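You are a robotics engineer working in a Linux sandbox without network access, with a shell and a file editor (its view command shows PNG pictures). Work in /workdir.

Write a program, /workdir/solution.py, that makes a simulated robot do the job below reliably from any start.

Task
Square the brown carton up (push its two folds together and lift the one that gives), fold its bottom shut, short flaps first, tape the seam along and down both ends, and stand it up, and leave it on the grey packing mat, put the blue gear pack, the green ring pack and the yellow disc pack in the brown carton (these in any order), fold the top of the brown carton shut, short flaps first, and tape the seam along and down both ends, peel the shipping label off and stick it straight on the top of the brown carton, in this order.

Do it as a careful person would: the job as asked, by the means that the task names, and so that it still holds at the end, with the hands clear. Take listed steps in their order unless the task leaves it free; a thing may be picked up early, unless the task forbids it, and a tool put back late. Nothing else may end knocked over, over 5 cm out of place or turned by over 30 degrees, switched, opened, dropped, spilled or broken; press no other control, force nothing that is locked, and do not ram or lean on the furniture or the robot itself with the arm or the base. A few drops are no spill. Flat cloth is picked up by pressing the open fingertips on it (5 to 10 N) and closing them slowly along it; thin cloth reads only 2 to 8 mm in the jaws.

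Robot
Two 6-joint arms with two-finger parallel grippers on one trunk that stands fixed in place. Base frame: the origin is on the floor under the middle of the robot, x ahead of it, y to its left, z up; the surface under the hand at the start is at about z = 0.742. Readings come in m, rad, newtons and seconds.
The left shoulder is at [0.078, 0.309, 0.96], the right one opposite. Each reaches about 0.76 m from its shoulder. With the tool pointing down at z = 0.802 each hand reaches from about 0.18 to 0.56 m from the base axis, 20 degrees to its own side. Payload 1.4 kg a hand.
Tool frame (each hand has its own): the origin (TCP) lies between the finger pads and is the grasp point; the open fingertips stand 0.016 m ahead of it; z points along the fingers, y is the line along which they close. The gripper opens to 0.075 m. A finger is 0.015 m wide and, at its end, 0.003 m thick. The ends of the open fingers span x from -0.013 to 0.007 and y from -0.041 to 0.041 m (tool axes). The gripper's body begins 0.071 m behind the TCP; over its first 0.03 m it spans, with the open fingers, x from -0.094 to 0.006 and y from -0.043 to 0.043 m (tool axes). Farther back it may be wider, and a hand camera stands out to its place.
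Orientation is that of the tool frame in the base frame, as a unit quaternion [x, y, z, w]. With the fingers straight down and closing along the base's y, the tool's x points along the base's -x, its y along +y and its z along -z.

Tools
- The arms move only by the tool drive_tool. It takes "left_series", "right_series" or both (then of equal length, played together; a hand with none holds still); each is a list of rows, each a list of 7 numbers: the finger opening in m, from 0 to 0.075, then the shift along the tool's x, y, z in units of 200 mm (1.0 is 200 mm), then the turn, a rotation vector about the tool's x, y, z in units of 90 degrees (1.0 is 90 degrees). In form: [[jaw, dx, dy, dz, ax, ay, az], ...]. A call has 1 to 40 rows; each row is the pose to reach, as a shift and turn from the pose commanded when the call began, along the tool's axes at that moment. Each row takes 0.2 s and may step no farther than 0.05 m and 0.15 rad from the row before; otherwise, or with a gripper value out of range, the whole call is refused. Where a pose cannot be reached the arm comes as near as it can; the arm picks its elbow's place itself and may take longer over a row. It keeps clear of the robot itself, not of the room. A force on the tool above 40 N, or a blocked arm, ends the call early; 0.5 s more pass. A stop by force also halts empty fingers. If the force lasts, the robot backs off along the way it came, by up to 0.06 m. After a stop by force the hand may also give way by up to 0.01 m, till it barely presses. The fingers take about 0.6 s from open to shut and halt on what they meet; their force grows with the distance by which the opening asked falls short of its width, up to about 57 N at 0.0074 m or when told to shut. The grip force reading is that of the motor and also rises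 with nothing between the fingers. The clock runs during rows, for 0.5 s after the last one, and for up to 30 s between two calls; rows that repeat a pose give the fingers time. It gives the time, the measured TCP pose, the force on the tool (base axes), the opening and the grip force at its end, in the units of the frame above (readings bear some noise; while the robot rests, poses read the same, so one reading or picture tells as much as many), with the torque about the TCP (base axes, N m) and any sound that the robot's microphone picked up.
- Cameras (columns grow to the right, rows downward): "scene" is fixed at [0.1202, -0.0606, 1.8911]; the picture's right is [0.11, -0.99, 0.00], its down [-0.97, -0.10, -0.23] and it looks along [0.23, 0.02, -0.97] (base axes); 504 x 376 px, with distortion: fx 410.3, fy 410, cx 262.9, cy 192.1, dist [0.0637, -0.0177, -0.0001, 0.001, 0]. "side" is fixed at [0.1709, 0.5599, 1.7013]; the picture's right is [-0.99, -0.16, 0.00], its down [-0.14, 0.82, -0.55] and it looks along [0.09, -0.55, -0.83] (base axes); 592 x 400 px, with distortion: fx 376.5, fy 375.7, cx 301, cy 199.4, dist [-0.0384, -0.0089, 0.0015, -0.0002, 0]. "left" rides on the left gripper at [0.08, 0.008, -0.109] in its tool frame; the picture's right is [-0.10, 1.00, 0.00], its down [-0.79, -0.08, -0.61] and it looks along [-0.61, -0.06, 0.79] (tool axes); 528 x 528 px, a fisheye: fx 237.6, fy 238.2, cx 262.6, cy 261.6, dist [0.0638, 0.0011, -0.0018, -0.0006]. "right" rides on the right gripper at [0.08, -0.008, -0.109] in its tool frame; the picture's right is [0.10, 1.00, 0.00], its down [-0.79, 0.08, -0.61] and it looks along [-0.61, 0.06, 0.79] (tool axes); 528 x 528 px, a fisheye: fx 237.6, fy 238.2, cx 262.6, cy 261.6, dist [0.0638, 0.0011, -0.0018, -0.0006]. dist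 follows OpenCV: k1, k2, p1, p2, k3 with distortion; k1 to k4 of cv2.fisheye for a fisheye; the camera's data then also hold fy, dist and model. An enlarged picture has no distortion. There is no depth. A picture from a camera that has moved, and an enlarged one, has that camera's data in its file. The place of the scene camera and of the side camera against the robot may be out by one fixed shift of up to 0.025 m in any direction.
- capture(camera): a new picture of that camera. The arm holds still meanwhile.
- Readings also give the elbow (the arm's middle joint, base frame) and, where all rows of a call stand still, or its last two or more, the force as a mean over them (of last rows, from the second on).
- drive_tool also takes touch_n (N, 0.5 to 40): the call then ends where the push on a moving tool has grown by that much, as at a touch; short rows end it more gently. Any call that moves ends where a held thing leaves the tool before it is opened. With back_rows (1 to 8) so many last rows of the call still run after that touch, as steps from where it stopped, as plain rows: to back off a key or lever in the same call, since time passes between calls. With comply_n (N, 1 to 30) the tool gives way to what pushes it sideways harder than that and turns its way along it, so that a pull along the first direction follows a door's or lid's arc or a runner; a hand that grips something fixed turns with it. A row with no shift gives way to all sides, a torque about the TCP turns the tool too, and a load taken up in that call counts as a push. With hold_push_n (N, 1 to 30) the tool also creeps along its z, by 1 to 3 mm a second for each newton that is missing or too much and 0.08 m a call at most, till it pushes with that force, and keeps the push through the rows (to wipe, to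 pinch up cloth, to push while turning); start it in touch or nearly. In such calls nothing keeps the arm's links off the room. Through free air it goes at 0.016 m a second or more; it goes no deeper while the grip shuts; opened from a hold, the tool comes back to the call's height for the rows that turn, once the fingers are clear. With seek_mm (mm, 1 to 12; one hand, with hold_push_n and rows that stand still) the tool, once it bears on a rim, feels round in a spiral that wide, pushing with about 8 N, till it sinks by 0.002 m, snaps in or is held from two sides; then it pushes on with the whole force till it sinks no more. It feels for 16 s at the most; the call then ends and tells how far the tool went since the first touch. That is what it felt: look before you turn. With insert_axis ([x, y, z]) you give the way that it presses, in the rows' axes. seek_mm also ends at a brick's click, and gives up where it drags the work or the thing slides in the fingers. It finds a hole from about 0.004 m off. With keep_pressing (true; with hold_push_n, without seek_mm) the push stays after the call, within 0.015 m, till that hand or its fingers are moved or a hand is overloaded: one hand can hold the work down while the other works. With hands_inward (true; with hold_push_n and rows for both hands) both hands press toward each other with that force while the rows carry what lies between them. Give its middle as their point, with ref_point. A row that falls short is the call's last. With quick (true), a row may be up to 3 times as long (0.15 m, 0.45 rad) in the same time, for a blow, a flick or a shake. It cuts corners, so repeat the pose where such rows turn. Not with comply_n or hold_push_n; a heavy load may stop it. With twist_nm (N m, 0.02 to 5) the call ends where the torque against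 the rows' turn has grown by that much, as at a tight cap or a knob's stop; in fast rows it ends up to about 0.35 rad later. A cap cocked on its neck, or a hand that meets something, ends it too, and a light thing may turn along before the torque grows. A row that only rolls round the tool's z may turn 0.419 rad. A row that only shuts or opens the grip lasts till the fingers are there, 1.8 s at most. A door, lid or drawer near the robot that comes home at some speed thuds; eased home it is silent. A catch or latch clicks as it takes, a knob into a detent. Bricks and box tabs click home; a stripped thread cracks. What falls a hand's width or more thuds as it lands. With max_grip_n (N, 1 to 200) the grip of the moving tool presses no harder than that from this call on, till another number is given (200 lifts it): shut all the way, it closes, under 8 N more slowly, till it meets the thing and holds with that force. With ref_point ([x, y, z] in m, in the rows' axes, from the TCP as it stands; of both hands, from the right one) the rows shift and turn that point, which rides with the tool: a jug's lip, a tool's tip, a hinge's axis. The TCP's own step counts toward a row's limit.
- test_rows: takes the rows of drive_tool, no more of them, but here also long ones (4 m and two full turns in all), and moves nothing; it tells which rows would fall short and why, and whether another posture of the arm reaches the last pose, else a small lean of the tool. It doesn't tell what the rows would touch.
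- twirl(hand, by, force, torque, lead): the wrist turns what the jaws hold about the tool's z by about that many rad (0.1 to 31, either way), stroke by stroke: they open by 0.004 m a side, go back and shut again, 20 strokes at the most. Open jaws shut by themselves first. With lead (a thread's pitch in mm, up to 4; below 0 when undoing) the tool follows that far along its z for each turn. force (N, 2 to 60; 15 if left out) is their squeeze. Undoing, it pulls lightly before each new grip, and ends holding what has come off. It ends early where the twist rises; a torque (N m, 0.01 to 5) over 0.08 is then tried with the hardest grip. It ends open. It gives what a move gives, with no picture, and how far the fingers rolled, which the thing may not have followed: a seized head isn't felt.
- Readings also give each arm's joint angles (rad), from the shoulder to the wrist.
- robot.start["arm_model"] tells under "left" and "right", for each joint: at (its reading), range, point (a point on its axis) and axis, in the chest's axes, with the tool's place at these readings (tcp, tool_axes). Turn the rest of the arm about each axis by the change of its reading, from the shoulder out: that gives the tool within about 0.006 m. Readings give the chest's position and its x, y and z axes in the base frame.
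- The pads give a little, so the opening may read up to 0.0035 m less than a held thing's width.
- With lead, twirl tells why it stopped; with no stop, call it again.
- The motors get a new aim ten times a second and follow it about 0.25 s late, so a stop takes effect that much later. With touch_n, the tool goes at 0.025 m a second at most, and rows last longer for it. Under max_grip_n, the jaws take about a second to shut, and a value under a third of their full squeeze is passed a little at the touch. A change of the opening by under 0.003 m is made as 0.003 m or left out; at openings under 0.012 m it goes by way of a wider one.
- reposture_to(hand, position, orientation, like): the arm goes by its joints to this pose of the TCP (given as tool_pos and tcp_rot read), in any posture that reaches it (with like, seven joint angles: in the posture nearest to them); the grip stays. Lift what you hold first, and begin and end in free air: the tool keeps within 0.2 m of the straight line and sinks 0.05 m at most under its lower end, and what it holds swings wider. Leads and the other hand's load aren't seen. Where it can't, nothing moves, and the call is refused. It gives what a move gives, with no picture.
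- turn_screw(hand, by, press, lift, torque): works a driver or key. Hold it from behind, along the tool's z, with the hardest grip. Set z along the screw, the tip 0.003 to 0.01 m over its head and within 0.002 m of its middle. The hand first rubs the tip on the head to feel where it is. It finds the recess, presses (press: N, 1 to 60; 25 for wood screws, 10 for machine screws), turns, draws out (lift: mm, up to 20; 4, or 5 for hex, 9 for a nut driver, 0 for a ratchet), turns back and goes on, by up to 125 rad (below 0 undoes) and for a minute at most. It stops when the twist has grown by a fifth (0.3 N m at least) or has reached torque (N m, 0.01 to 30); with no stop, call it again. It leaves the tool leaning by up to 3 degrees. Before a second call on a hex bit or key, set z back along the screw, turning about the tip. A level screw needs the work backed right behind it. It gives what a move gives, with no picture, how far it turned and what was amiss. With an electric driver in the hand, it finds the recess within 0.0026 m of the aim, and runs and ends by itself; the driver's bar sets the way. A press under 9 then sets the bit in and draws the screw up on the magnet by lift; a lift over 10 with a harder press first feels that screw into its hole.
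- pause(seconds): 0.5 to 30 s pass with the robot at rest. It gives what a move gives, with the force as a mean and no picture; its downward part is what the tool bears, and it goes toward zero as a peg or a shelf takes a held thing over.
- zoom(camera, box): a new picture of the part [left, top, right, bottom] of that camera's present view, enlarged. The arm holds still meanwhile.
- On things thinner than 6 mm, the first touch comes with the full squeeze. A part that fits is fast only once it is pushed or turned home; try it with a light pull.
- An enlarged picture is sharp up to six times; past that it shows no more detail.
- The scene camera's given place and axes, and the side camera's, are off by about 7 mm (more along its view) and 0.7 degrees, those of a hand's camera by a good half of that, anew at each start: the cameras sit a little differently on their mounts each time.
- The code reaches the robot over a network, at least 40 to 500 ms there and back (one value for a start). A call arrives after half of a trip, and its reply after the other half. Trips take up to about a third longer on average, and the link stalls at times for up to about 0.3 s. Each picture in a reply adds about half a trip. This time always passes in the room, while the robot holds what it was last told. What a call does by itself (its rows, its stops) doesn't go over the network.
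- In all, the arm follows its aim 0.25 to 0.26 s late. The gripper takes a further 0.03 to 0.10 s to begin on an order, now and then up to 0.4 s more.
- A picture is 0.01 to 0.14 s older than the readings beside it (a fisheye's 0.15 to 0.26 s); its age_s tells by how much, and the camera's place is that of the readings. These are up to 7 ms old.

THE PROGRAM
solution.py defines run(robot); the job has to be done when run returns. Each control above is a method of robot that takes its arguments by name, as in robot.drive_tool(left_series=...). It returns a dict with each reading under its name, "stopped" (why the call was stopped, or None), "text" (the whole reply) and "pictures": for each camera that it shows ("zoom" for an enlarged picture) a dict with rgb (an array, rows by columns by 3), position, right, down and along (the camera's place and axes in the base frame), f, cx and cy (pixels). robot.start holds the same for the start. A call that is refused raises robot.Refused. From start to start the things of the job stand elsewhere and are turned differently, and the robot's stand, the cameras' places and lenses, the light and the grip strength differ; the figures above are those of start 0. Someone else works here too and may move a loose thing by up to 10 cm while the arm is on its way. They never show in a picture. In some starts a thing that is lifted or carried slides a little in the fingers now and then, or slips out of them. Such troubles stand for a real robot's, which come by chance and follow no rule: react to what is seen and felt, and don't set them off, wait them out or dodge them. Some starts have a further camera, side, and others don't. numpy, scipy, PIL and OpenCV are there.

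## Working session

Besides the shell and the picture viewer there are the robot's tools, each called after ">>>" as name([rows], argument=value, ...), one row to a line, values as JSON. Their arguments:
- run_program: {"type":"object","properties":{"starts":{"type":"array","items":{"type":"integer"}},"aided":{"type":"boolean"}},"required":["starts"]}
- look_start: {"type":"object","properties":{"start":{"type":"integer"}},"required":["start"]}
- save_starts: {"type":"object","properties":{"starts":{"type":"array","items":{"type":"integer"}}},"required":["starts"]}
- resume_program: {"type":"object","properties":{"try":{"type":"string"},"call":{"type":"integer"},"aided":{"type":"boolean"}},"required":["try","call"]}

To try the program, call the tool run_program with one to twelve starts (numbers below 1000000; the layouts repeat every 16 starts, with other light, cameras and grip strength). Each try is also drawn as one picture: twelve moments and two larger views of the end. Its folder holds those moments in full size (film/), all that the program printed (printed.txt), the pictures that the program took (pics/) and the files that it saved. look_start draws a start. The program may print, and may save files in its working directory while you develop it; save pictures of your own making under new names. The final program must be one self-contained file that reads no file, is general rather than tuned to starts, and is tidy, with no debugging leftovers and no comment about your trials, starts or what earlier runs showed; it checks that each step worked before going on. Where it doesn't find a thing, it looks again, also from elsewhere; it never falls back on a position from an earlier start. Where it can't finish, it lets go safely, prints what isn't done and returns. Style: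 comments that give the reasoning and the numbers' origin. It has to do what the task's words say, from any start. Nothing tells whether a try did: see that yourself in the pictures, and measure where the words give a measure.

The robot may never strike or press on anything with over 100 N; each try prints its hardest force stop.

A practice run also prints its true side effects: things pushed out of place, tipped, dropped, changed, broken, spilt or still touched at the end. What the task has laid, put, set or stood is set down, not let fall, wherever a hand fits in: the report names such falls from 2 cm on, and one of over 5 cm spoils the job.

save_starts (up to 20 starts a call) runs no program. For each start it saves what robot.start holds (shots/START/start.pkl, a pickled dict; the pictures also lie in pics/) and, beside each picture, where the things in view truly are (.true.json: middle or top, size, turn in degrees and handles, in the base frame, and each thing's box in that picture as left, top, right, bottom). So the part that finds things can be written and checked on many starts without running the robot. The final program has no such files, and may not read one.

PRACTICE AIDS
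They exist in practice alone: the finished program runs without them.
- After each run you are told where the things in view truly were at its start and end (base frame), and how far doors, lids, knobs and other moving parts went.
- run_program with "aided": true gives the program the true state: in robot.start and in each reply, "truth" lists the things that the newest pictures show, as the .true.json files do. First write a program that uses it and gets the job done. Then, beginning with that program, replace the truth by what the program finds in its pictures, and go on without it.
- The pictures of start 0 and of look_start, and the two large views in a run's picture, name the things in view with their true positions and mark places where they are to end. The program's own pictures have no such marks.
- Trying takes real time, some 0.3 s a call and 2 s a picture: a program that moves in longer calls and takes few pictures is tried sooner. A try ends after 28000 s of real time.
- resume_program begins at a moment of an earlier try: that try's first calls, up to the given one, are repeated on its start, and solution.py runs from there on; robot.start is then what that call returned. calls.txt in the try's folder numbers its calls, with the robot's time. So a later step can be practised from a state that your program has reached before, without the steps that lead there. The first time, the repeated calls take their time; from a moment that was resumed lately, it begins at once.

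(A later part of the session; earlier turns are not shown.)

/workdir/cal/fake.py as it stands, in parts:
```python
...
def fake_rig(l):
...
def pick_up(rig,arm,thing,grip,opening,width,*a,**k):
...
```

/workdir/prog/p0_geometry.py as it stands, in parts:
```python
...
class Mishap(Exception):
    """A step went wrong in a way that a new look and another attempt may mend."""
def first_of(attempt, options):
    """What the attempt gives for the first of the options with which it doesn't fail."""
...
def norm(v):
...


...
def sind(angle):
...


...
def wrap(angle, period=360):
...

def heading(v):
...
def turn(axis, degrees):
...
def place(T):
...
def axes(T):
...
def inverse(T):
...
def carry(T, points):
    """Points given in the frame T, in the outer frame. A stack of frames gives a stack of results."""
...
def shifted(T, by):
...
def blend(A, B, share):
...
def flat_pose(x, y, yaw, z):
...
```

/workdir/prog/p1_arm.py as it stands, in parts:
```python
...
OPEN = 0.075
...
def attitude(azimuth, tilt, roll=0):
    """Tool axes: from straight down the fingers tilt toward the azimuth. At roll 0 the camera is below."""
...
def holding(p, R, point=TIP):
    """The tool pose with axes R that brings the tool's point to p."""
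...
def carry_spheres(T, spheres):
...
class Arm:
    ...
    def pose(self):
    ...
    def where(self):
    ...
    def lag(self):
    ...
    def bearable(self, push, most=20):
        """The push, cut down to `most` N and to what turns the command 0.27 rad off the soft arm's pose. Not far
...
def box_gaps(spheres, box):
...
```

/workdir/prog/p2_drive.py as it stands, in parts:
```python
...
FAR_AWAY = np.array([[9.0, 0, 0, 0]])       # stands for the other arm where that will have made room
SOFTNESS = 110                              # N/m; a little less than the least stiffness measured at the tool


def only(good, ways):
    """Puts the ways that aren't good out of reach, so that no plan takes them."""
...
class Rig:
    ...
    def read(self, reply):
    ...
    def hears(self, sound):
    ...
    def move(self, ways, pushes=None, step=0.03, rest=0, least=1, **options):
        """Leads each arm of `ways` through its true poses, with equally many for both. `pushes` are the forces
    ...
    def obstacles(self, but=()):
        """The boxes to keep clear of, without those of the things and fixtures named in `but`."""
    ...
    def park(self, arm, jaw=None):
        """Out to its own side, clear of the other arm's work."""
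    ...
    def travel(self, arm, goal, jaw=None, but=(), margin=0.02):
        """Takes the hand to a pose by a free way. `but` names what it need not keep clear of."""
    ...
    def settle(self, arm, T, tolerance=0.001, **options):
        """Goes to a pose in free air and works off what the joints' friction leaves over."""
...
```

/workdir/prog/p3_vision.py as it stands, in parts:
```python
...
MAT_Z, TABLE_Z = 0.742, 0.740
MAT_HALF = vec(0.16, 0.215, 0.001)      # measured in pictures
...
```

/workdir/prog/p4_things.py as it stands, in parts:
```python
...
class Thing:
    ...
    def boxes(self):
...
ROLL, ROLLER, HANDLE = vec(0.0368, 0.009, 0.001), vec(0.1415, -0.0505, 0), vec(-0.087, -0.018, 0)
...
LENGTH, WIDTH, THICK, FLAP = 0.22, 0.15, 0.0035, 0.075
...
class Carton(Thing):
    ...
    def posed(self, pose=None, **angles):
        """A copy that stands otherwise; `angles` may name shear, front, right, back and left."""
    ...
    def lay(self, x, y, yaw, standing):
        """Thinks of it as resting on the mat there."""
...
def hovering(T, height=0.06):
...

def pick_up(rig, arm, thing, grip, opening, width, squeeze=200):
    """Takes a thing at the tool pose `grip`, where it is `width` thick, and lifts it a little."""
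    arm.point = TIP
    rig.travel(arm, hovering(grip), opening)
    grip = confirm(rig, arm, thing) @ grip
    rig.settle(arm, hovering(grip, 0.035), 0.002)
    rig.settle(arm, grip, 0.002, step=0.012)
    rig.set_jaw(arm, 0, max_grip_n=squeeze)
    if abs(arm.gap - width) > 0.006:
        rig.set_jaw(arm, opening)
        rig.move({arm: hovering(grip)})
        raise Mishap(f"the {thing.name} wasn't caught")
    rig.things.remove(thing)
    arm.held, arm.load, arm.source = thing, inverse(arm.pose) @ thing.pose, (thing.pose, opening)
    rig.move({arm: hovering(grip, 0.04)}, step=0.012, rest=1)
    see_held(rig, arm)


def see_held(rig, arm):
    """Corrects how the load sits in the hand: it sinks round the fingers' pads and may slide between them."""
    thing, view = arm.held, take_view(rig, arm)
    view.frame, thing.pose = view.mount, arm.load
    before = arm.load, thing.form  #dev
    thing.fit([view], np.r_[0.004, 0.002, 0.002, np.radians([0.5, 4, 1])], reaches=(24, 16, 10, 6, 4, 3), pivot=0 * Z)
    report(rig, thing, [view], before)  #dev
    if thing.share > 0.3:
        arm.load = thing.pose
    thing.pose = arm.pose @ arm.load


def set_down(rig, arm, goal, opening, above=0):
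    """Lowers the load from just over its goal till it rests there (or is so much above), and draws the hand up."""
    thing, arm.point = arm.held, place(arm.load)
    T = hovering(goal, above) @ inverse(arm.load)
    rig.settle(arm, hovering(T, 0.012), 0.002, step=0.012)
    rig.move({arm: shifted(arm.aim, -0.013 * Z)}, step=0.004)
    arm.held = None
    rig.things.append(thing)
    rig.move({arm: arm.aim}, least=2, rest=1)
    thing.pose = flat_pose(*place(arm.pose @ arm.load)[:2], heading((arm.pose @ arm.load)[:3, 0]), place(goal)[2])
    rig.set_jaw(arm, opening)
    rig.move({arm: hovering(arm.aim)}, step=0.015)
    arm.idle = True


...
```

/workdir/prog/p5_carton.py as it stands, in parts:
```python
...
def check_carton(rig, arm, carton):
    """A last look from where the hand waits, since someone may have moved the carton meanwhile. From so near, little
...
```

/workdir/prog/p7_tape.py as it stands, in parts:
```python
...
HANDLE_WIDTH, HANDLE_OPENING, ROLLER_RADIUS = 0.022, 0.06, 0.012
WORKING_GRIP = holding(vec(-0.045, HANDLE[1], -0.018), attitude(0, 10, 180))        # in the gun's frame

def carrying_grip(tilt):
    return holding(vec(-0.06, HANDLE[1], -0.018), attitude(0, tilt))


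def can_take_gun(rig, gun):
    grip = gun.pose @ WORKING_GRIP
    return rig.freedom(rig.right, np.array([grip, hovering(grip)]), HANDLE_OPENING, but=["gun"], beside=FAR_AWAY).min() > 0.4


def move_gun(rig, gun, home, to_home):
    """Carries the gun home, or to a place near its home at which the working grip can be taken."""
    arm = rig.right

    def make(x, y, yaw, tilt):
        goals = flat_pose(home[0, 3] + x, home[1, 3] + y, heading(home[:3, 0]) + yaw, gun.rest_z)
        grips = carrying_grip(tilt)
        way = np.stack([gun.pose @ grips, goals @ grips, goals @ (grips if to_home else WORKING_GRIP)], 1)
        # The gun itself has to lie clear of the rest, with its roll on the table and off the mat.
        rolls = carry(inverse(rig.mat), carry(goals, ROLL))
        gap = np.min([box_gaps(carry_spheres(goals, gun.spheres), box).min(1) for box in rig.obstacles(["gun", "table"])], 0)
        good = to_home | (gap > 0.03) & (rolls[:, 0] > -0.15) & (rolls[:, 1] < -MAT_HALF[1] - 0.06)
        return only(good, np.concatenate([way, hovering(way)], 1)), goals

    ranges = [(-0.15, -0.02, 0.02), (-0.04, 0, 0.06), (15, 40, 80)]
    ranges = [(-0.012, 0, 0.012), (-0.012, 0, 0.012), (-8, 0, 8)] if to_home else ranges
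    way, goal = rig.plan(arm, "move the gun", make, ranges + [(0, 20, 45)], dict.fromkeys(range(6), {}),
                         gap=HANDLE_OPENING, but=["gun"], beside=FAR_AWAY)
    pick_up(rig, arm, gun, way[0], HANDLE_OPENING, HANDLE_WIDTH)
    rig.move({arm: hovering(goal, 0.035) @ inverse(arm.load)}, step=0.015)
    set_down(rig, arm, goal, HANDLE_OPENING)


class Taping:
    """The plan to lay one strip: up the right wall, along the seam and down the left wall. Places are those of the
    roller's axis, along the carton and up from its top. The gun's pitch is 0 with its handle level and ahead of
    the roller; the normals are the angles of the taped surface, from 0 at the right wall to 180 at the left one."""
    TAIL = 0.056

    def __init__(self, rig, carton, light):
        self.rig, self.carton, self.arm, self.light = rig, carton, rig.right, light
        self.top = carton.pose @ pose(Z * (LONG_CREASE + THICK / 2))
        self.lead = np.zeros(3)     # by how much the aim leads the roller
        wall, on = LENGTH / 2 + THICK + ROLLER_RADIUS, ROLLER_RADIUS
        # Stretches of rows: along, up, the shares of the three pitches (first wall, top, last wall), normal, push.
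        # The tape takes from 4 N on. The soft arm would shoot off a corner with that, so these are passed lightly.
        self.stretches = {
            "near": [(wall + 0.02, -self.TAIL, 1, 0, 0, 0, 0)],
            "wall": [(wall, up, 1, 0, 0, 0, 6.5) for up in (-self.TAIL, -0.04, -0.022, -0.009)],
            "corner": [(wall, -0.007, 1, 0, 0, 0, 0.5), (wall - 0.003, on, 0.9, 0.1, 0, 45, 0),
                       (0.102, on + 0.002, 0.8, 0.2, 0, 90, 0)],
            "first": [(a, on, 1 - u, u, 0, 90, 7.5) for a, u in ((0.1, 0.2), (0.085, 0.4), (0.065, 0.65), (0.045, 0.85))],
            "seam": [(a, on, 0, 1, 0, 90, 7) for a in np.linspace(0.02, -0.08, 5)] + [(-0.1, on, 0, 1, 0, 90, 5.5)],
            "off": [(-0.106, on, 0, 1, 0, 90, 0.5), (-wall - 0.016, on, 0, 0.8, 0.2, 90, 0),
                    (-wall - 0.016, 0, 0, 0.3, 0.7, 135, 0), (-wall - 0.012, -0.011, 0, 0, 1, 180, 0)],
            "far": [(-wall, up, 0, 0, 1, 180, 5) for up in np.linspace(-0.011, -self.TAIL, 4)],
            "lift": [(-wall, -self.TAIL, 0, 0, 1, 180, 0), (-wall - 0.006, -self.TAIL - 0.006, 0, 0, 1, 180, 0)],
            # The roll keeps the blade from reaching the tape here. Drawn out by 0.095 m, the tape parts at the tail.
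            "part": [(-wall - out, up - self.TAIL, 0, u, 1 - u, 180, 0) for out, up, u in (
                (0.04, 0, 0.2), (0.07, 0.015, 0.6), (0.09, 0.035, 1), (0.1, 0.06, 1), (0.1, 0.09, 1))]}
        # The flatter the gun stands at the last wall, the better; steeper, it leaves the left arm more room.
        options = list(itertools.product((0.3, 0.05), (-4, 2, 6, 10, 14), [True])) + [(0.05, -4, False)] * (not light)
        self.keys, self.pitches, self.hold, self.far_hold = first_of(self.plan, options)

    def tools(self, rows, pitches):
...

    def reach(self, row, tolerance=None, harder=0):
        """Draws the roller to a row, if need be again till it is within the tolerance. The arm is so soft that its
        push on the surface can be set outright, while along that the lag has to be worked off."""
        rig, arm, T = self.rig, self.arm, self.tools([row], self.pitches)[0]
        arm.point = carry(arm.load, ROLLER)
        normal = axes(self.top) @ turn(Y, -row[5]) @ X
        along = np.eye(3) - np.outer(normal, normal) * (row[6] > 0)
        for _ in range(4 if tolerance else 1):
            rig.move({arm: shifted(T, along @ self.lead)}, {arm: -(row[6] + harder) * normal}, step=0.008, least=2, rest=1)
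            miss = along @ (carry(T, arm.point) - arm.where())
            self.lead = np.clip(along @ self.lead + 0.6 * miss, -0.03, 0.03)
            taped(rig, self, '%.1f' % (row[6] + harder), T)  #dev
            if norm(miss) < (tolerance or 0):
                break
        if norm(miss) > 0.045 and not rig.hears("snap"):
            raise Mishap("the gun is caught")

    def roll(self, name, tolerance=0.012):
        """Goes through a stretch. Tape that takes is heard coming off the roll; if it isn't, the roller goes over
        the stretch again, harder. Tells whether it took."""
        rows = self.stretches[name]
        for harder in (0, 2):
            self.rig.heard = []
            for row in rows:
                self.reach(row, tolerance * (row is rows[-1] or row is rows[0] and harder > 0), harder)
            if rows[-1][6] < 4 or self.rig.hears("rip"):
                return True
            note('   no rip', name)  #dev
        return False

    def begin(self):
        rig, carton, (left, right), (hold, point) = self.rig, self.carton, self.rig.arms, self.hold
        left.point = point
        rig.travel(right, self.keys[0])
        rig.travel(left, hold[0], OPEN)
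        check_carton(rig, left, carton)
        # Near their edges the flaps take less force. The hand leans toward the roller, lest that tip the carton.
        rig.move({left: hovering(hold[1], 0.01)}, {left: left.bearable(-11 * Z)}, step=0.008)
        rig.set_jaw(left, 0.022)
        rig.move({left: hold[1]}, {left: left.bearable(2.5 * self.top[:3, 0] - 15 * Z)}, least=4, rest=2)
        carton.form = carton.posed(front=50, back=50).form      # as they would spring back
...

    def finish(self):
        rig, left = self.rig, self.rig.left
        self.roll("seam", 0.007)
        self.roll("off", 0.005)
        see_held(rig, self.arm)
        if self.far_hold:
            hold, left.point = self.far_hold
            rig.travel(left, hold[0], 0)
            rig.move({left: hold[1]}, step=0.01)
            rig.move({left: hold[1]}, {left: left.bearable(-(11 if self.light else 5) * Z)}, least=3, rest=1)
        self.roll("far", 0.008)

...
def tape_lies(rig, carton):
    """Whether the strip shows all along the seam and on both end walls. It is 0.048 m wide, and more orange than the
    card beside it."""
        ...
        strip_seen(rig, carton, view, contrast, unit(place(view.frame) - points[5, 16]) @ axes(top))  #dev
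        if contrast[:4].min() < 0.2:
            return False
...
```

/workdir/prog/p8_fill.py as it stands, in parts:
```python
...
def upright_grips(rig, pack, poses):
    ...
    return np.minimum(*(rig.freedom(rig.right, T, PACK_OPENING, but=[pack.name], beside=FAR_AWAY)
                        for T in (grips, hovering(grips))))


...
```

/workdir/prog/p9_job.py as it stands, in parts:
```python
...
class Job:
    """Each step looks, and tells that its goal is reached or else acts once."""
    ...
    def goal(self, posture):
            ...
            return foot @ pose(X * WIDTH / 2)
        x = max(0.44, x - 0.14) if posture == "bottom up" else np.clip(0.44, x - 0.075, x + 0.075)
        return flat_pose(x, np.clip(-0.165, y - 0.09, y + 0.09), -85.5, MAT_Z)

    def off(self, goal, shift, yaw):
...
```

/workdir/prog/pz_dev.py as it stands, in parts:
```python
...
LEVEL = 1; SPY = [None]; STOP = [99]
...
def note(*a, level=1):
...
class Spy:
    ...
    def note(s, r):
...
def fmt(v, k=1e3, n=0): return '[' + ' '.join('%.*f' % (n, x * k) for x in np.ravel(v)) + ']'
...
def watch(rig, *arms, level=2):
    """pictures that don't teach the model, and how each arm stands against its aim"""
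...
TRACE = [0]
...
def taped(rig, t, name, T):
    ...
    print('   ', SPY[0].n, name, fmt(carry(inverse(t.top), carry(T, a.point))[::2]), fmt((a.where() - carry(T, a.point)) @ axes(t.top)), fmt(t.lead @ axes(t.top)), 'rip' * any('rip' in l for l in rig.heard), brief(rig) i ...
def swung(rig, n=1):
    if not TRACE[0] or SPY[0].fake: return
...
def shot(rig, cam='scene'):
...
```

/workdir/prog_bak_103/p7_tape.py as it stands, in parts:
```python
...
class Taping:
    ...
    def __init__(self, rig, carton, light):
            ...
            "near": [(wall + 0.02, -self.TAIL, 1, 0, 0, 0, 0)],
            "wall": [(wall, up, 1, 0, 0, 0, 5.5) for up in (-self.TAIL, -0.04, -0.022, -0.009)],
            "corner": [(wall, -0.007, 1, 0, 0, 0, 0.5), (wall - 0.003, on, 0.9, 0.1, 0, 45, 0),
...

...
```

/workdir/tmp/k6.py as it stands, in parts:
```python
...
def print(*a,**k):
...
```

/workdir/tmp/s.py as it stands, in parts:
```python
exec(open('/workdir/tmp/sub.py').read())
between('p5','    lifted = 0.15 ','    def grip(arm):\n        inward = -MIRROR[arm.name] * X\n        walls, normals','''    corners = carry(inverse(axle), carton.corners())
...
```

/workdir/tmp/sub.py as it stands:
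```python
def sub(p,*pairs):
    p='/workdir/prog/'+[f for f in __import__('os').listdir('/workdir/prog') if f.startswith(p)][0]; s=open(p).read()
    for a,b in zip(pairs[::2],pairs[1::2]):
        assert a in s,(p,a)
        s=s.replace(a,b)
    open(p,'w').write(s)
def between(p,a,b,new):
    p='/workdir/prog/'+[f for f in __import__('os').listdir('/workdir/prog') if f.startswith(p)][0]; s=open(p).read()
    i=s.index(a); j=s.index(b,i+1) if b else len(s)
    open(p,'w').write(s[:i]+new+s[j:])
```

```bash
cd /workdir && grep -n "def blend" -A8 prog/p0_geometry.py; grep -n "def holding" -A4 prog/p1_arm.py; python3 - <<'E'
exec(open('/workdir/tmp/sub.py').read())
sub('p2','''SOFTNESS = 110                              # N/m; a little less than the least stiffness measured at the tool
''','')
sub('p4','''    if thing.share > 0.3:
        arm.load''','''    if thing.share > 0.2:
        arm.load''')
sub('p4','''    rig.move({arm: arm.aim}, least=2, rest=1)
    thing.pose = flat''','''    # Were the aim left lower than the load lets the hand go, the fingers would hit the table on opening.
    rig.move({arm: hovering(arm.aim, max(-arm.lag()[2] - 0.003, 0))}, least=2, rest=1)
    thing.pose = flat''')
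between('p7','def carrying_grip(tilt):','def can_take_gun','')
between('p7','def move_gun(','class Taping','''def move_gun(rig, gun, home, to_home):
    """Carries the gun home, or to a place near its home at which the working grip can be taken. One that has
    fallen far off or askew goes there bit by bit."""
    arm, start = rig.right, heading(gun.pose[:3, 0])

    def plan(option):
        near, share = option
        final = near == share == 1

        def make(x, y, yaw, tilt, along, way_round):
            ends = place(gun.pose)[:2] * (1 - near) + near * place(home)[:2] + np.c_[x, y]
            goals = flat_pose(*ends.T, start + share * wrap(heading(home[:3, 0]) + yaw - start), gun.rest_z)
            grips = holding(np.outer(along, X) + (0, HANDLE[1], -0.018), attitude(0, tilt, 180 * (way_round > 0)))
            way = np.stack([gun.pose @ grips, goals @ grips, goals @ (WORKING_GRIP if final and not to_home else grips)], 1)
            # The gun itself has to lie clear of the rest, and in the end with its roll on the table and off the mat.
            rolls = carry(inverse(rig.mat), carry(goals, ROLL))
            gap = np.min([box_gaps(carry_spheres(goals, gun.spheres), box).min(1) for box in rig.obstacles(["gun", "table"])], 0)
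            good = (gap > 0.03) & (rolls[:, 0] > -0.15) & ((rolls[:, 1] < -MAT_HALF[1] - 0.06) | (not final))
            return only(good | (final and to_home), np.concatenate([way, hovering(way)], 1)), goals

        ranges = [(-0.15, -0.02, 0.02), (-0.04, 0, 0.06), (15, 40, 80)]
        ranges = [(-0.012, 0, 0.012), (-0.012, 0, 0.012), (-8, 0, 8)] if to_home and final else ranges
        ranges += [(0, 20, 45), (-0.061, -0.06, -0.059), (-1, -1, 0)] if near == 1 and off_home < 0.2 and final else [
            (-50, 10, 55), (-0.1, -0.06, -0.045), (-1, 1)]
        return rig.plan(arm, "move the gun", make, ranges, {0: {"touched": gun.boxes()[:8:2]}, **dict.fromkeys(range(1, 6), {})},
                        gap=HANDLE_OPENING, but=["gun"], beside=FAR_AWAY)

    way, goal = first_of(plan, [(1, 1), (1, 0.6), (1, 0.3), (0.5, 0.5), (0.5, 0.1)])
    pick_up(rig, arm, gun, way[0], HANDLE_OPENING, HANDLE_WIDTH)
    rig.travel(arm, hovering(goal, 0.04) @ inverse(arm.load))
    set_down(rig, arm, goal, HANDLE_OPENING)


''')
sub('p7','''        ranges += [(0, 20, 45), (-0.061, -0.06, -0.059), (-1, -1, 0)] if near == 1 and off_home < 0.2 and final else [
            (-50, 10, 55), (-0.1, -0.06, -0.045), (-1, 1)]
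''','''        ranges += [(-50, 20, 55), (-0.1, -0.06, -0.045), (-1, -1, 1)]
''')
sub('p7','''        self.lead = np.zeros(3)     # by how much the aim leads the roller
''','''        self.lead = np.zeros(3)     # by how much the aim leads the roller
        self.holding = False        # whether the left hand holds the flaps shut
''')
sub('p7','(wall, up, 1, 0, 0, 0, 6.5)','(wall, up, 1, 0, 0, 0, 5.5)')
between('p7','    def reach(self','    def finish(self','''    def reach(self, row, tolerance=None, harder=0):
        """Draws the roller to a row, if need be again till it is within the tolerance. The arm is so soft that its
        push on the surface can be set outright, while along that the lag has to be worked off. Tells how far the
        surface has given way."""
        rig, arm, T = self.rig, self.arm, self.tools([row], self.pitches)[0]
        arm.point = carry(arm.load, ROLLER)
        normal = axes(self.top) @ turn(Y, -row[5]) @ X
        along = np.eye(3) - np.outer(normal, normal) * (row[6] > 0)
        ways, pushes = {}, {arm: -(row[6] + harder) * normal}
        if self.holding:        # the left hand takes up most of the push on the wall
            ways[rig.left] = rig.left.aim
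            pushes[rig.left] = rig.left.bearable(np.clip(-0.75 * pushes[arm] @ self.top[:3, 0], 2, 4.5) * self.top[:3, 0] - 14 * Z)
        for _ in range(4 if tolerance else 1):
            rig.move({**ways, arm: shifted(T, along @ self.lead)}, pushes, step=0.008, least=2, rest=1)
            miss = carry(T, arm.point) - arm.where()
            self.lead = np.clip(along @ (self.lead + 0.6 * miss), -0.03, 0.03)
            taped(rig, self, '%.1f' % (row[6] + harder), T)  #dev
            if row[5] == 90 and row[6] > 0 and miss @ normal > 0.018:
                raise Mishap("the roller has missed the carton")
            if norm(along @ miss) < (tolerance or 0):
                break
        if norm(along @ miss) > 0.045 and not rig.hears("snap"):
            raise Mishap("the gun is caught")
        return miss @ normal

    def roll(self, name, tolerance=0.012):
        """Goes through a stretch. Tape that takes is heard coming off the roll; if it isn't, the roller goes over
        the stretch again, harder. Tells whether it took."""
        rows = self.stretches[name]
        for harder in (0, 2):
            self.rig.heard = []
            for row in rows:
                given = self.reach(row, tolerance * (row is rows[-1] or row is rows[0] and harder > 0), harder)
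            if name == "wall" and given > 0.006:        # the carton has slid
                self.top = self.top @ pose(-X * (given - 0.003))
            if rows[-1][6] < 4 or self.rig.hears("rip"):
                return True
            note('   no rip', name)  #dev
        return False

    def hold_shut(self):
        """The open left fingers land outside the edges of the long flaps and close in as these go down, since near
        their edges they take less force. The soft arm would slide off one of them, so its lag across the seam is
        worked off on the way. It leans toward the roller, which spares its wrist."""
        rig, arm, (way, self.rig.left.point) = self.rig, self.rig.left, self.hold
        front, back = self.carton.angle("front"), self.carton.angle("back")
        rest, across, lead = min((front + back) / 2, 90), self.top[:3, 1], 0
        rig.travel(arm, way[0], OPEN)
        check_carton(rig, arm, self.carton)
        for jaw, angle in ((OPEN, rest - 6), (OPEN, 55), (0.056, 66), (0.04, 78), (0.028, 90)):
            height = (WIDTH - jaw) / 2 / math.tan(math.radians(max(angle, rest - 6)))
            T = shifted(way[1], height * Z + across * FLAP / 2 * (sind(front) - sind(back)) * min((90 - angle) / 50, 1))
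            # A flap's force grows from where it rests to where it has been folded before; both take up to 13 N.
            arm.jaw, force = jaw, 13 * (np.clip((angle / rest - 1) / 0.85, 0, 1) if angle < 90 else 1)
            for _ in range(4):
                rig.move({arm: shifted(T, lead * across)}, {arm: arm.bearable(force * (0.17 * self.top[:3, 0] - Z))},
                         step=0.008, least=2, rest=1)
                miss = carry(T, arm.point) - arm.where()
                lead, force = lead + 0.7 * miss @ across, force + 1.5 * (miss[2] < -0.004)
                held(rig, self, angle, miss, lead)  #dev
                if abs(miss @ across) < 0.003 and miss[2] > -0.004 or abs(miss @ across) > 0.018:
                    break
            if abs(miss @ across) > 0.009:
                raise Mishap("the fingers slide off the flaps")
        self.carton.form = self.carton.posed(front=49, back=49).form    # as they would spring back
        if miss[2] < -0.006:
            raise Mishap("the flaps don't go down")
        self.holding = True

    def begin(self):
        rig, carton, (left, right), (hold, _) = self.rig, self.carton, self.rig.arms, self.hold
        rig.travel(right, self.keys[0])
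        self.hold_shut()
        watch(rig, left, level=1)  #dev
        see_held(rig, right)
        self.roll("near", 0.004)
        if not self.roll("wall"):
            raise Mishap("the tape doesn't take")
        self.roll("corner", 0.004)
        self.roll("first")
        rig.move({left: [hold[1], hovering(hold[1], 0.015), hovering(hold[1], 0.02) @ pose(-0.03 * Z)]},
                 {left: np.zeros((3, 3))}, least=2)
        carton.form, self.holding = carton.posed(front=90, back=90).form, False
        rig.park(left)

''')
sub('p7','if contrast[:4].min() < 0.2:','if contrast[:4].min() < 0.2 or np.median(contrast[4:]) < 0.045:')
sub('p9','''        x = max(0.44, x - 0.14) if posture == "bottom up" else np.clip(0.44, x - 0.075, x + 0.075)
        return flat_pose(x, np.clip(-0.165, y - 0.09, y + 0.09), -85.5, MAT_Z)''','''        if posture == "bottom up":
            return flat_pose(max(0.44, x - 0.14), min(-0.165, y + 0.14), -85.5, MAT_Z)
        return flat_pose(np.clip(0.44, x - 0.075, x + 0.075), np.clip(-0.165, y - 0.09, y + 0.09), -85.5, MAT_Z)''')
sub('pz','def swung(','''def held(rig, t, angle, miss, lead):
    if not TRACE[0] or SPY[0].fake: return
    print('    h', SPY[0].n, '%.0f' % angle, fmt(-miss @ axes(t.top)), '%.0f' % (lead * 1e3), fmt(rig.left.push, 1), shot(rig) if angle > 50 else '')
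def swung(''')
E
cat tmp/all.sh; sed -n 1,60p cal/fake.py | cut -c1-220
```

```text
129:def blend(A, B, share):
130-    return nudged(A, twist_between(A, B) * share)
131-
132-
133-def flat_pose(x, y, yaw, z):
134-    return pose(np.stack(np.broadcast_arrays(x, y, z), -1), turn(Z, yaw))
135-
136-
137-def slope(function, x, step=1e-5):
36:def holding(p, R, point=TIP):
37-    """The tool pose with axes R that brings the tool's point to p."""
38-    return pose(p - (R @ np.asarray(point)[..., None])[..., 0], R)
39-
40-
#!/bin/bash
cd /workdir; (timeout 570 python3 tmp/k6.py $1 $2 $3 0 1 2 3 4 5 6 7 > tmp/o1 2>&1 &  timeout 570 python3 tmp/k6.py $1 $2 $3 8 9 10 11 12 13 14 15 > tmp/o2 2>&1; wait); cat tmp/o1 tmp/o2 | cut -c1-260
"""kinematic stand-in for the robot, to test reach and free ways on all layouts"""
exec(open('/workdir/cal/replay.py').read())
import json
def load_truth(s):
    T={}
    for f in glob.glob('/workdir/shots/%d/pics/*.true.json'%s):
        d=json.load(open(f))
        for t in (d if isinstance(d,list) else d.get('things',d)): T[t['name']]=t
    return T
class Kin:
    class Refused(Exception): pass
    def __init__(s,truth):
        s.T={h:pose((.27,-MIRROR[h]*.47,1.03),attitude(-MIRROR[h]*30,15)) for h in MIRROR}; s.gap={h:.075 for h in MIRROR}; s.start=s.reply(); s.start['truth']=list(truth.values()); s.held=.003
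    def reply(s):
        r=dict(text='heard: rip',stopped=None,time=0)
        for h in MIRROR: r.update({h+'_tool_pos':place(s.T[h]),h+'_tcp_rot':Rotation.from_matrix(axes(s.T[h])).as_quat(),h+'_finger_gap':s.gap[h],h+'_ft_force':[0,0,0]})
        return r
    def drive_tool(s,**kw):
        for h in MIRROR:
            if h+'_series' in kw: r=np.array(kw[h+'_series'][-1]); s.T[h]=s.T[h]@pose(r[1:4]*.2,from_rotvec(r[4:]*math.pi/2)); s.gap[h]=max(r[0],s.held)
        return s.reply()
    def reposture_to(s,**kw): return s.reply()
def fake_rig(l):
    T=load_truth(l); spy=Spy(Kin(T)); spy.fake=1; rig=Rig(spy); rig.mat=flat_pose(*MATS[l],0,MAT_Z)
    rig.boxes['leaflet']=rig.mat@pose((0.39,-0.09,0.07),turn(Y,36)),vec(.11,.3,.2)
    for a in rig.arms: a.command_for=lambda q,push,before,a=a: chain(a.name,q)[0]; a.link_angles=lambda a=a:a.q; a.error=a.error*0
    rig.lose_step(rig.arms)
    c=Carton(); t=T['brown carton inside']; p=carry(tpose(t,np.eye(4),'top'),vec(.075,.045,0)); c.lay(p[0],p[1],t['yaw'],False)
    gun=new_gun(); gun.pose=flat_pose(MATS[l][0]-.016,MATS[l][1]-.341,10,.769); fe=new_feeder(); fe.pose=tpose(T['shipping label'],np.eye(4))@pose(-LABEL_PLACE)
    ps=[new_pack(k) for k in PACK_SIZES]
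    for p,n in zip(ps,('blue gear pack','green ring pack','yellow disc pack')): p.pose=tpose(T[n],np.eye(4))
    rig.things=[c,gun,fe]+ps
    return rig
def take_view(rig,arm):
    class V: frame=arm.aim@pose(camera_place(arm.name)); mount=np.eye(4)
    return V
def _fit(self,*a,**k): self.share=1; return 1
Thing.fit=_fit
Carton.scan=lambda *a:None

_pick_up=pick_up
def pick_up(rig,arm,thing,grip,opening,width,*a,**k):
    rig.robot.r.held=width; _pick_up(rig,arm,thing,grip,opening,width,*a,**k); rig.robot.r.held=.003
Carton.merit=lambda s,v:1

_ls=[0]
def label_shows(rig,c): _ls[0]+=1; return _ls[0]%2==0
def take_view(rig,arm):
    class V: frame=arm.aim@pose(camera_place(arm.name)); mount=np.eye(4)
    return V
_take_view=take_view
def take_view(rig,arm):
    v=_take_view(rig,arm); v.log=0; v.project=lambda p:p; v.sample=lambda l,p:p; v.tint=lambda p:p; return v
def strip_seen(rig,carton,view,contrast,way): contrast[:]=1; print('   strip',fmt(way,1,2))
```

```bash
cd /workdir && cat tmp/k6.py | cut -c1-250; time tmp/all.sh 1 5 11 | grep -v strip | head -60
```

```text
# whole job from a given step on the fake: k6.py LEVEL first last layouts
exec(open('/workdir/cal/fake.py').read()); LEVEL=int(sys.argv[1]); first,last=int(sys.argv[2]),int(sys.argv[3])
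def mark(job,name): 
    if LEVEL>=0: o.append('%d:'%job.count+fmt([f for f,n in FREE],1,2)); FREE.clear()
_ach=Job.achieve
def achieve(self,what,step,rounds):
    for _ in range(rounds):
        try:
            self.empty_hands()
            if step(): return True
        except Mishap as e: o.append(str(e)); return False
Job.achieve=achieve
_print=print
def print(*a,**k):
    if not str(a[0]).startswith(('Not done','The job')): _print(*a,**k)
for l in (map(int,sys.argv[4:]) if sys.argv[4:] else range(16)):
    t0=time.time(); FREE.clear(); o=[]; rig=fake_rig(l); job=Job(rig.robot); job.rig=rig; job.carton,job.gun,job.feeder,b,g,y=rig.things; job.packs=[g,b,y]; job.gun_home=job.gun.pose; c=job.carton
    def put(g): c.lay(*place(g)[:2],heading(g[:3,0]),True)
    job.count=1; job.achieve('room',job.make_room,6); mark(job,'')
    if first>4: c.form[0]=87; put(job.goal('bottom up'))
    if first>8: c.form[1:5]=41,102,41,102
    if first>9: c.form[1:5]=90,102,90,102
    if first>11: c.form[5:]=c.form[1:5]; c.form[1:5]=0; put(job.goal('upright'))
    if first>14:
        for p,at in zip(job.packs,((0,.048,.027),(0,-.008,.027),(0,-.008,.056))): p.pose=c.foot@pose(at); job.packed[p]=pose(at)
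    if first>18: c.form[1:5]=41,90,41,90
    if first>19: c.form[1:5]=90
    job.count=first; STOP[0]=last+1; job.work()
    print(l,fmt(place(c.pose)),*o,'%.0fs'%(time.time()-t0),flush=True)
0 [440 -165 794] 1:[1.00] 6:[1.00 1.00 1.00 1.00] 7:[0.79 1.00] 8:[0.74] 9:[0.62] 10:[1.00 1.00 0.98] 11:[] 12:[1.00 1.00 0.90] 10s
1 [440 -210 794] 1:[] 6:[1.00 1.00 1.00 1.00] 7:[0.79 1.00] 8:[0.84] 9:[0.72] 10:[1.00 1.00 1.00] 11:[] 12:[1.00 1.00 1.00] 8s
2 [440 -210 794] 1:[1.00] 6:[1.00 1.00 1.00 1.00] 7:[0.79 1.00] 8:[0.74] 9:[0.62] 10:[1.00 1.00 0.98] 11:[] 12:[1.00 1.00 0.99] 10s
3 [440 -165 794] 1:[] 6:[1.00 1.00 1.00 1.00] 7:[0.79 1.00] 8:[0.84] 9:[0.72] 10:[1.00 1.00 1.00 1.00] 11:[] 12:[1.00 0.94 1.00] 8s
4 [510 -165 794] 1:[1.00] 6:[1.00 1.00 1.00 1.00] 7:[0.81 0.93] 8:[0.74] 9:[0.62] 10:[1.00 1.00 1.00 1.00] 11:[] 12:[1.00 0.99 0.41] 10s
   plan l bring the blue pack -3.51 [1 60 1 0 1] 2:reach
5 [460 -260 794] 1:[-3.51 1.00] 6:[0.95 1.00 1.00 1.00] 7:[0.80 0.91] 8:[0.77] 9:[0.60] 10:[0.91 1.00 0.90 1.00] 11:[] 12:[1.00 0.77 1.00] 11s
6 [440 -165 794] 1:[] 6:[1.00 1.00 1.00 1.00] 7:[0.79 1.00] 8:[0.84] 9:[0.72] 10:[1.00 1.00 1.00] 11:[] 12:[1.00 1.00 1.00] 8s
7 [510 -210 794] 1:[1.00] 6:[1.00 1.00 1.00 1.00] 7:[0.81 0.93] 8:[0.74] 9:[0.62] 10:[1.00 1.00 1.00 1.00] 11:[] 12:[1.00 0.92 0.69] 10s
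8 [440 -165 794] 1:[] 6:[1.00 1.00 1.00 1.00] 7:[0.79 1.00] 8:[0.84] 9:[0.72] 10:[1.00 1.00 1.00 1.00] 11:[] 12:[1.00 0.94 1.00] 10s
9 [440 -165 794] 1:[] 6:[1.00 1.00 1.00 1.00] 7:[0.79 1.00] 8:[0.84] 9:[0.72] 10:[1.00 1.00 1.00 1.00] 11:[] 12:[1.00 0.94 1.00] 9s
10 [440 -165 794] 1:[] 6:[1.00 1.00 1.00 1.00] 7:[0.79 1.00] 8:[0.84] 9:[0.72] 10:[1.00 1.00 1.00 1.00] 11:[] 12:[1.00 0.94 1.00] 9s
11 [440 -165 794] 1:[1.00] 6:[1.00 1.00 1.00 1.00] 7:[0.79 0.99] 8:[0.65] 9:[0.73] 10:[1.00 1.00 1.00 1.00] 11:[] 12:[1.00 1.00 1.00] 11s
12 [440 -165 794] 1:[1.00] 6:[1.00 1.00 1.00 1.00] 7:[0.79 1.00] 8:[0.74] 9:[0.62] 10:[1.00 1.00 1.00 0.99] 11:[] 12:[1.00 0.97 0.98] 9s
13 [440 -165 794] 1:[] 6:[1.00 1.00 1.00 1.00] 7:[0.79 1.00] 8:[0.84] 9:[0.72] 10:[1.00 1.00 1.00 1.00] 11:[] 12:[1.00 0.94 1.00] 8s
14 [440 -210 794] 1:[1.00] 6:[1.00 1.00 1.00 1.00] 7:[0.79 1.00] 8:[0.74] 9:[0.62] 10:[1.00 1.00 0.98] 11:[] 12:[1.00 1.00 0.99] 10s
15 [440 -165 794] 1:[] 6:[1.00 1.00 1.00 1.00] 7:[0.79 1.00] 8:[0.84] 9:[0.72] 10:[1.00 1.00 1.00] 11:[] 12:[1.00 1.00 1.00] 8s
real	1m16.011s
user	2m27.057s
sys	0m1.476s
```

```bash
cd /workdir && cat > tmp/k7.py <<'E'
exec(open('/workdir/cal/fake.py').read()); LEVEL=0
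rng=np.random.default_rng(int(sys.argv[1]))
for n in range(14):
    l=rng.integers(16); rig=fake_rig(l); job=Job(rig.robot); job.rig=rig; job.carton,job.gun,job.feeder,b,g,y=rig.things; home=job.gun.pose; c=job.carton; gun=job.gun
    c.form[:5]=87,41,102,41,102; G=job.goal('bottom up'); c.lay(*place(G)[:2],-85.5,True)
    while True:
        gun.pose=flat_pose(rng.uniform(.33,.62),rng.uniform(-.68,-.33),rng.uniform(-180,180),gun.rest_z)
        if min(box_gaps(carry_spheres(gun.pose,gun.spheres),b).min() for b in rig.obstacles(['gun','table']))>.005 and gun.pose[0,3]>MATS[l][0]-.2: break
    o=[fmt(place(gun.pose)[:2])+'%.0f'%heading(gun.pose[:3,0])]; t0=time.time()
    try:
        for k in range(6):
            if can_take_gun(rig,gun): o.append('ok'); break
            move_gun(rig,gun,home,False); o.append(fmt(place(gun.pose)[:2])+'%.0f'%heading(gun.pose[:3,0]))
    except Mishap as e: o.append(str(e))
    print(l,*o,'%.0fs'%(time.time()-t0))
E
(python3 tmp/k7.py 0 > tmp/o1 2>&1 & python3 tmp/k7.py 1 > tmp/o2 2>&1; wait); cat tmp/o1 tmp/o2 | cut -c1-200
```

```text
13 [408 -666]-174 [434 -545]48 ok 0s
10 [542 -490]157 [462 -509]49 ok 0s
4 [542 -619]131 the right hand has no room to move the gun 3s
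13 [487 -575]-28 [449 -541]50 ok 0s
6 [366 -445]53 ok 0s
0 [434 -480]-64 [349 -591]50 ok 0s
11 [428 -543]140 [351 -607]57 ok 0s
9 [396 -462]-150 ok 0s
6 [347 -562]-126 ok 0s
13 [345 -538]-109 ok 0s
15 [388 -350]-49 [371 -570]40 ok 14s
1 [361 -460]154 ok 0s
6 [363 -425]154 ok 0s
7 [611 -675]131 the right hand has no room to move the gun 1s
7 [606 -630]162 the right hand has no room to move the gun 2s
8 [420 -532]118 [333 -537]58 ok 0s
4 [489 -670]91 the right hand has no room to move the gun 3s
6 [486 -565]104 [301 -571]42 ok 0s
1 [462 -633]-35 [363 -644]44 ok 0s
4 [389 -588]90 [427 -590]50 ok 0s
0 [364 -462]100 ok 0s
4 [508 -359]-166 [426 -623]31 ok 1s
11 [463 -658]51 the right hand has no room to move the gun 1s
8 [548 -628]115 the right hand has no room to move the gun 3s
1 [558 -613]109 the right hand has no room to move the gun 3s
10 [385 -651]128 [468 -469]52 ok 0s
10 [584 -515]-81 ok 0s
13 [332 -454]79 ok 0s
```

```bash
cd /workdir && cat > tmp/k8.py <<'E'
exec(open('/workdir/cal/fake.py').read()); LEVEL=1
for l,x,y,yaw in ((9,.574,-.505,130),(4,.542,-.619,131),(7,.606,-.63,162),(4,.489,-.67,91),(11,.463,-.658,51),(1,.558,-.613,109)):
    rig=fake_rig(l); job=Job(rig.robot); job.rig=rig; job.carton,job.gun,job.feeder,b,g,_=rig.things; home=job.gun.pose; c=job.carton; gun=job.gun
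    c.form[:5]=87,41,102,41,102; G=job.goal('bottom up'); c.lay(*place(G)[:2],-85.5,True)
    gun.pose=flat_pose(x,y,yaw,gun.rest_z)
    o=[fmt(place(gun.pose)[:2])+'%.0f'%heading(gun.pose[:3,0])]; t0=time.time()
    try:
        for k in range(6):
            if can_take_gun(rig,gun): o.append('ok'); break
            move_gun(rig,gun,home,False); o.append(fmt(place(gun.pose)[:2])+'%.0f'%heading(gun.pose[:3,0]))
    except Mishap as e: o.append(str(e))
    print(l,*o,'%.0fs'%(time.time()-t0))
E
python3 tmp/k8.py 2>&1 | cut -c1-200 | awk '!/plan/ || n++%5==4 || 0'
```

```text
   plan r move the gun -0.17 [-30 -1 32 -31 -50 196] 0:leaflet#22=-1
9 [574 -505]130 the right hand has no room to move the gun 4s
   plan r move the gun -0.13 [-55 -7 35 -35 -53 0] 0:T0#75=-2 3:reach
4 [542 -619]131 the right hand has no room to move the gun 3s
   plan r move the gun -0.13 [-18 -26 31 -50 -64 28] 3:reach
7 [606 -630]162 the right hand has no room to move the gun 2s
   plan r move the gun -0.33 [-19 20 34 -40 -60 125] 3:reach
4 [489 -670]91 the right hand has no room to move the gun 2s
   plan r move the gun -1.45 [-29 -0 39 -30 -100 -1] 3:reach
11 [463 -658]51 the right hand has no room to move the gun 1s
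   plan r move the gun -0.28 [10 -17 69 -43 -59 0] 3:reach
1 [558 -613]109 the right hand has no room to move the gun 3s
```

```bash
cd /workdir && python3 - <<'E'
exec(open('/workdir/tmp/sub.py').read())
sub('p4','''def pick_up(rig, arm, thing, grip, opening, width, squeeze=200):''','''def poised(T):
    """Where the hand waits before a grip: above it and, if the hand leans, a little back, which takes less reach."""
    return hovering(T, 0.035) @ pose(-0.03 * Z)


def pick_up(rig, arm, thing, grip, opening, width, squeeze=200):''')
sub('p4','rig.travel(arm, hovering(grip), opening)','rig.travel(arm, poised(grip), opening)')
sub('p4','rig.settle(arm, hovering(grip, 0.035), 0.002)','rig.settle(arm, blend(grip, poised(grip), 0.55), 0.002)')
sub('p4','''        rig.move({arm: hovering(grip)})
        raise''','''        rig.move({arm: poised(grip)})
        raise''')
sub('p4','rig.move({arm: hovering(grip, 0.04)}, step=0.012, rest=1)','rig.move({arm: blend(grip, poised(grip), 0.7)}, step=0.012, rest=1)')
sub('p4','rig.move({arm: hovering(arm.aim)}, step=0.015)','rig.move({arm: poised(arm.aim)}, step=0.015)')
sub('p7','np.array([grip, hovering(grip)])','np.array([grip, poised(grip)])')
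sub('p7','np.concatenate([way, hovering(way)], 1)','np.concatenate([way, poised(way)], 1)')
sub('p7','(-50, 20, 55), (-0.1, -0.06, -0.045)','(-60, 20, 60), (-0.11, -0.06, -0.045)')
sub('p8','for T in (grips, hovering(grips))','for T in (grips, poised(grips))')
sub('p8','np.concatenate([way, hovering(way)], 1)','np.concatenate([way, poised(way)], 1)')
E
python3 tmp/k8.py 2>&1 | cut -c1-200 | awk '!/plan/ || n++%5==4 || 0'; grep -n "leaflet" prog/p3_vision.py | cut -c1-200
```

```text
   plan r move the gun -0.02 [-43 -14 24 -31 -59 0] 0:reach
9 [574 -505]130 the right hand has no room to move the gun 4s
   plan r move the gun -0.01 [-74 4 47 -34 -53 237] 0:reach
4 [542 -619]131 the right hand has no room to move the gun 3s
   plan r move the gun -0.01 [12 5 50 -47 -55 225] 0:reach
7 [606 -630]162 the right hand has no room to move the gun 3s
   plan r move the gun -0.01 [-14 39 79 -39 -56 0] 0:reach
4 [489 -670]91 the right hand has no room to move the gun 3s
   plan r move the gun -1.48 [-15 -1 43 -30 -110 -1] 3:reach
11 [463 -658]51 the right hand has no room to move the gun 1s
   plan r move the gun -0.02 [-25 14 32 -43 -57 0] 0:reach
1 [558 -613]109 the right hand has no room to move the gun 3s
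360:    # A leaflet on a stand leans back behind the mat; the arms keep out of that whole space.
361:    leaflet, half = pose((0.39, -0.09, 0.07), turn(Y, 36)), vec(0.11, 0.3, 0.2)
362:    rig.boxes["leaflet"] = rig.mat @ leaflet, half
368:    rig.boxes["leaflet"] = rig.mat @ leaflet, half
```

```bash
cd /workdir && python3 - <<'E'
exec(open('/workdir/tmp/sub.py').read())
sub('p7','def make(x, y, yaw, tilt, along, way_round):','def make(x, y, yaw, tilt, along, depth, way_round):')
sub('p7','holding(np.outer(along, X) + (0, HANDLE[1], -0.018),','holding(np.c_[along, 0 * along + HANDLE[1], depth],')
sub('p7','(-0.11, -0.06, -0.045), (-1, -1, 1)]','(-0.11, -0.06, -0.045), (-0.019, -0.018, 0.002), (-1, -0.2, 1)]')
E
python3 tmp/k8.py 2>&1 | cut -c1-200 | awk '!/plan/ || n++%5==4 || 0'
```

```text
9 [574 -505]130 [408 -587]52 ok 0s
4 [542 -619]131 [436 -580]47 ok 0s
   plan r move the gun -0.02 [-41 7 52 -47 -54 -10 0] 0:reach
7 [606 -630]162 the right hand has no room to move the gun 3s
4 [489 -670]91 [419 -584]49 ok 0s
   plan r move the gun -1.48 [-15 -0 39 -30 -110 -18 -63] 3:reach
11 [463 -658]51 the right hand has no room to move the gun 1s
   plan r move the gun -0.01 [-10 12 38 -42 -52 -18 0] 0:reach
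1 [558 -613]109 the right hand has no room to move the gun 3s
```

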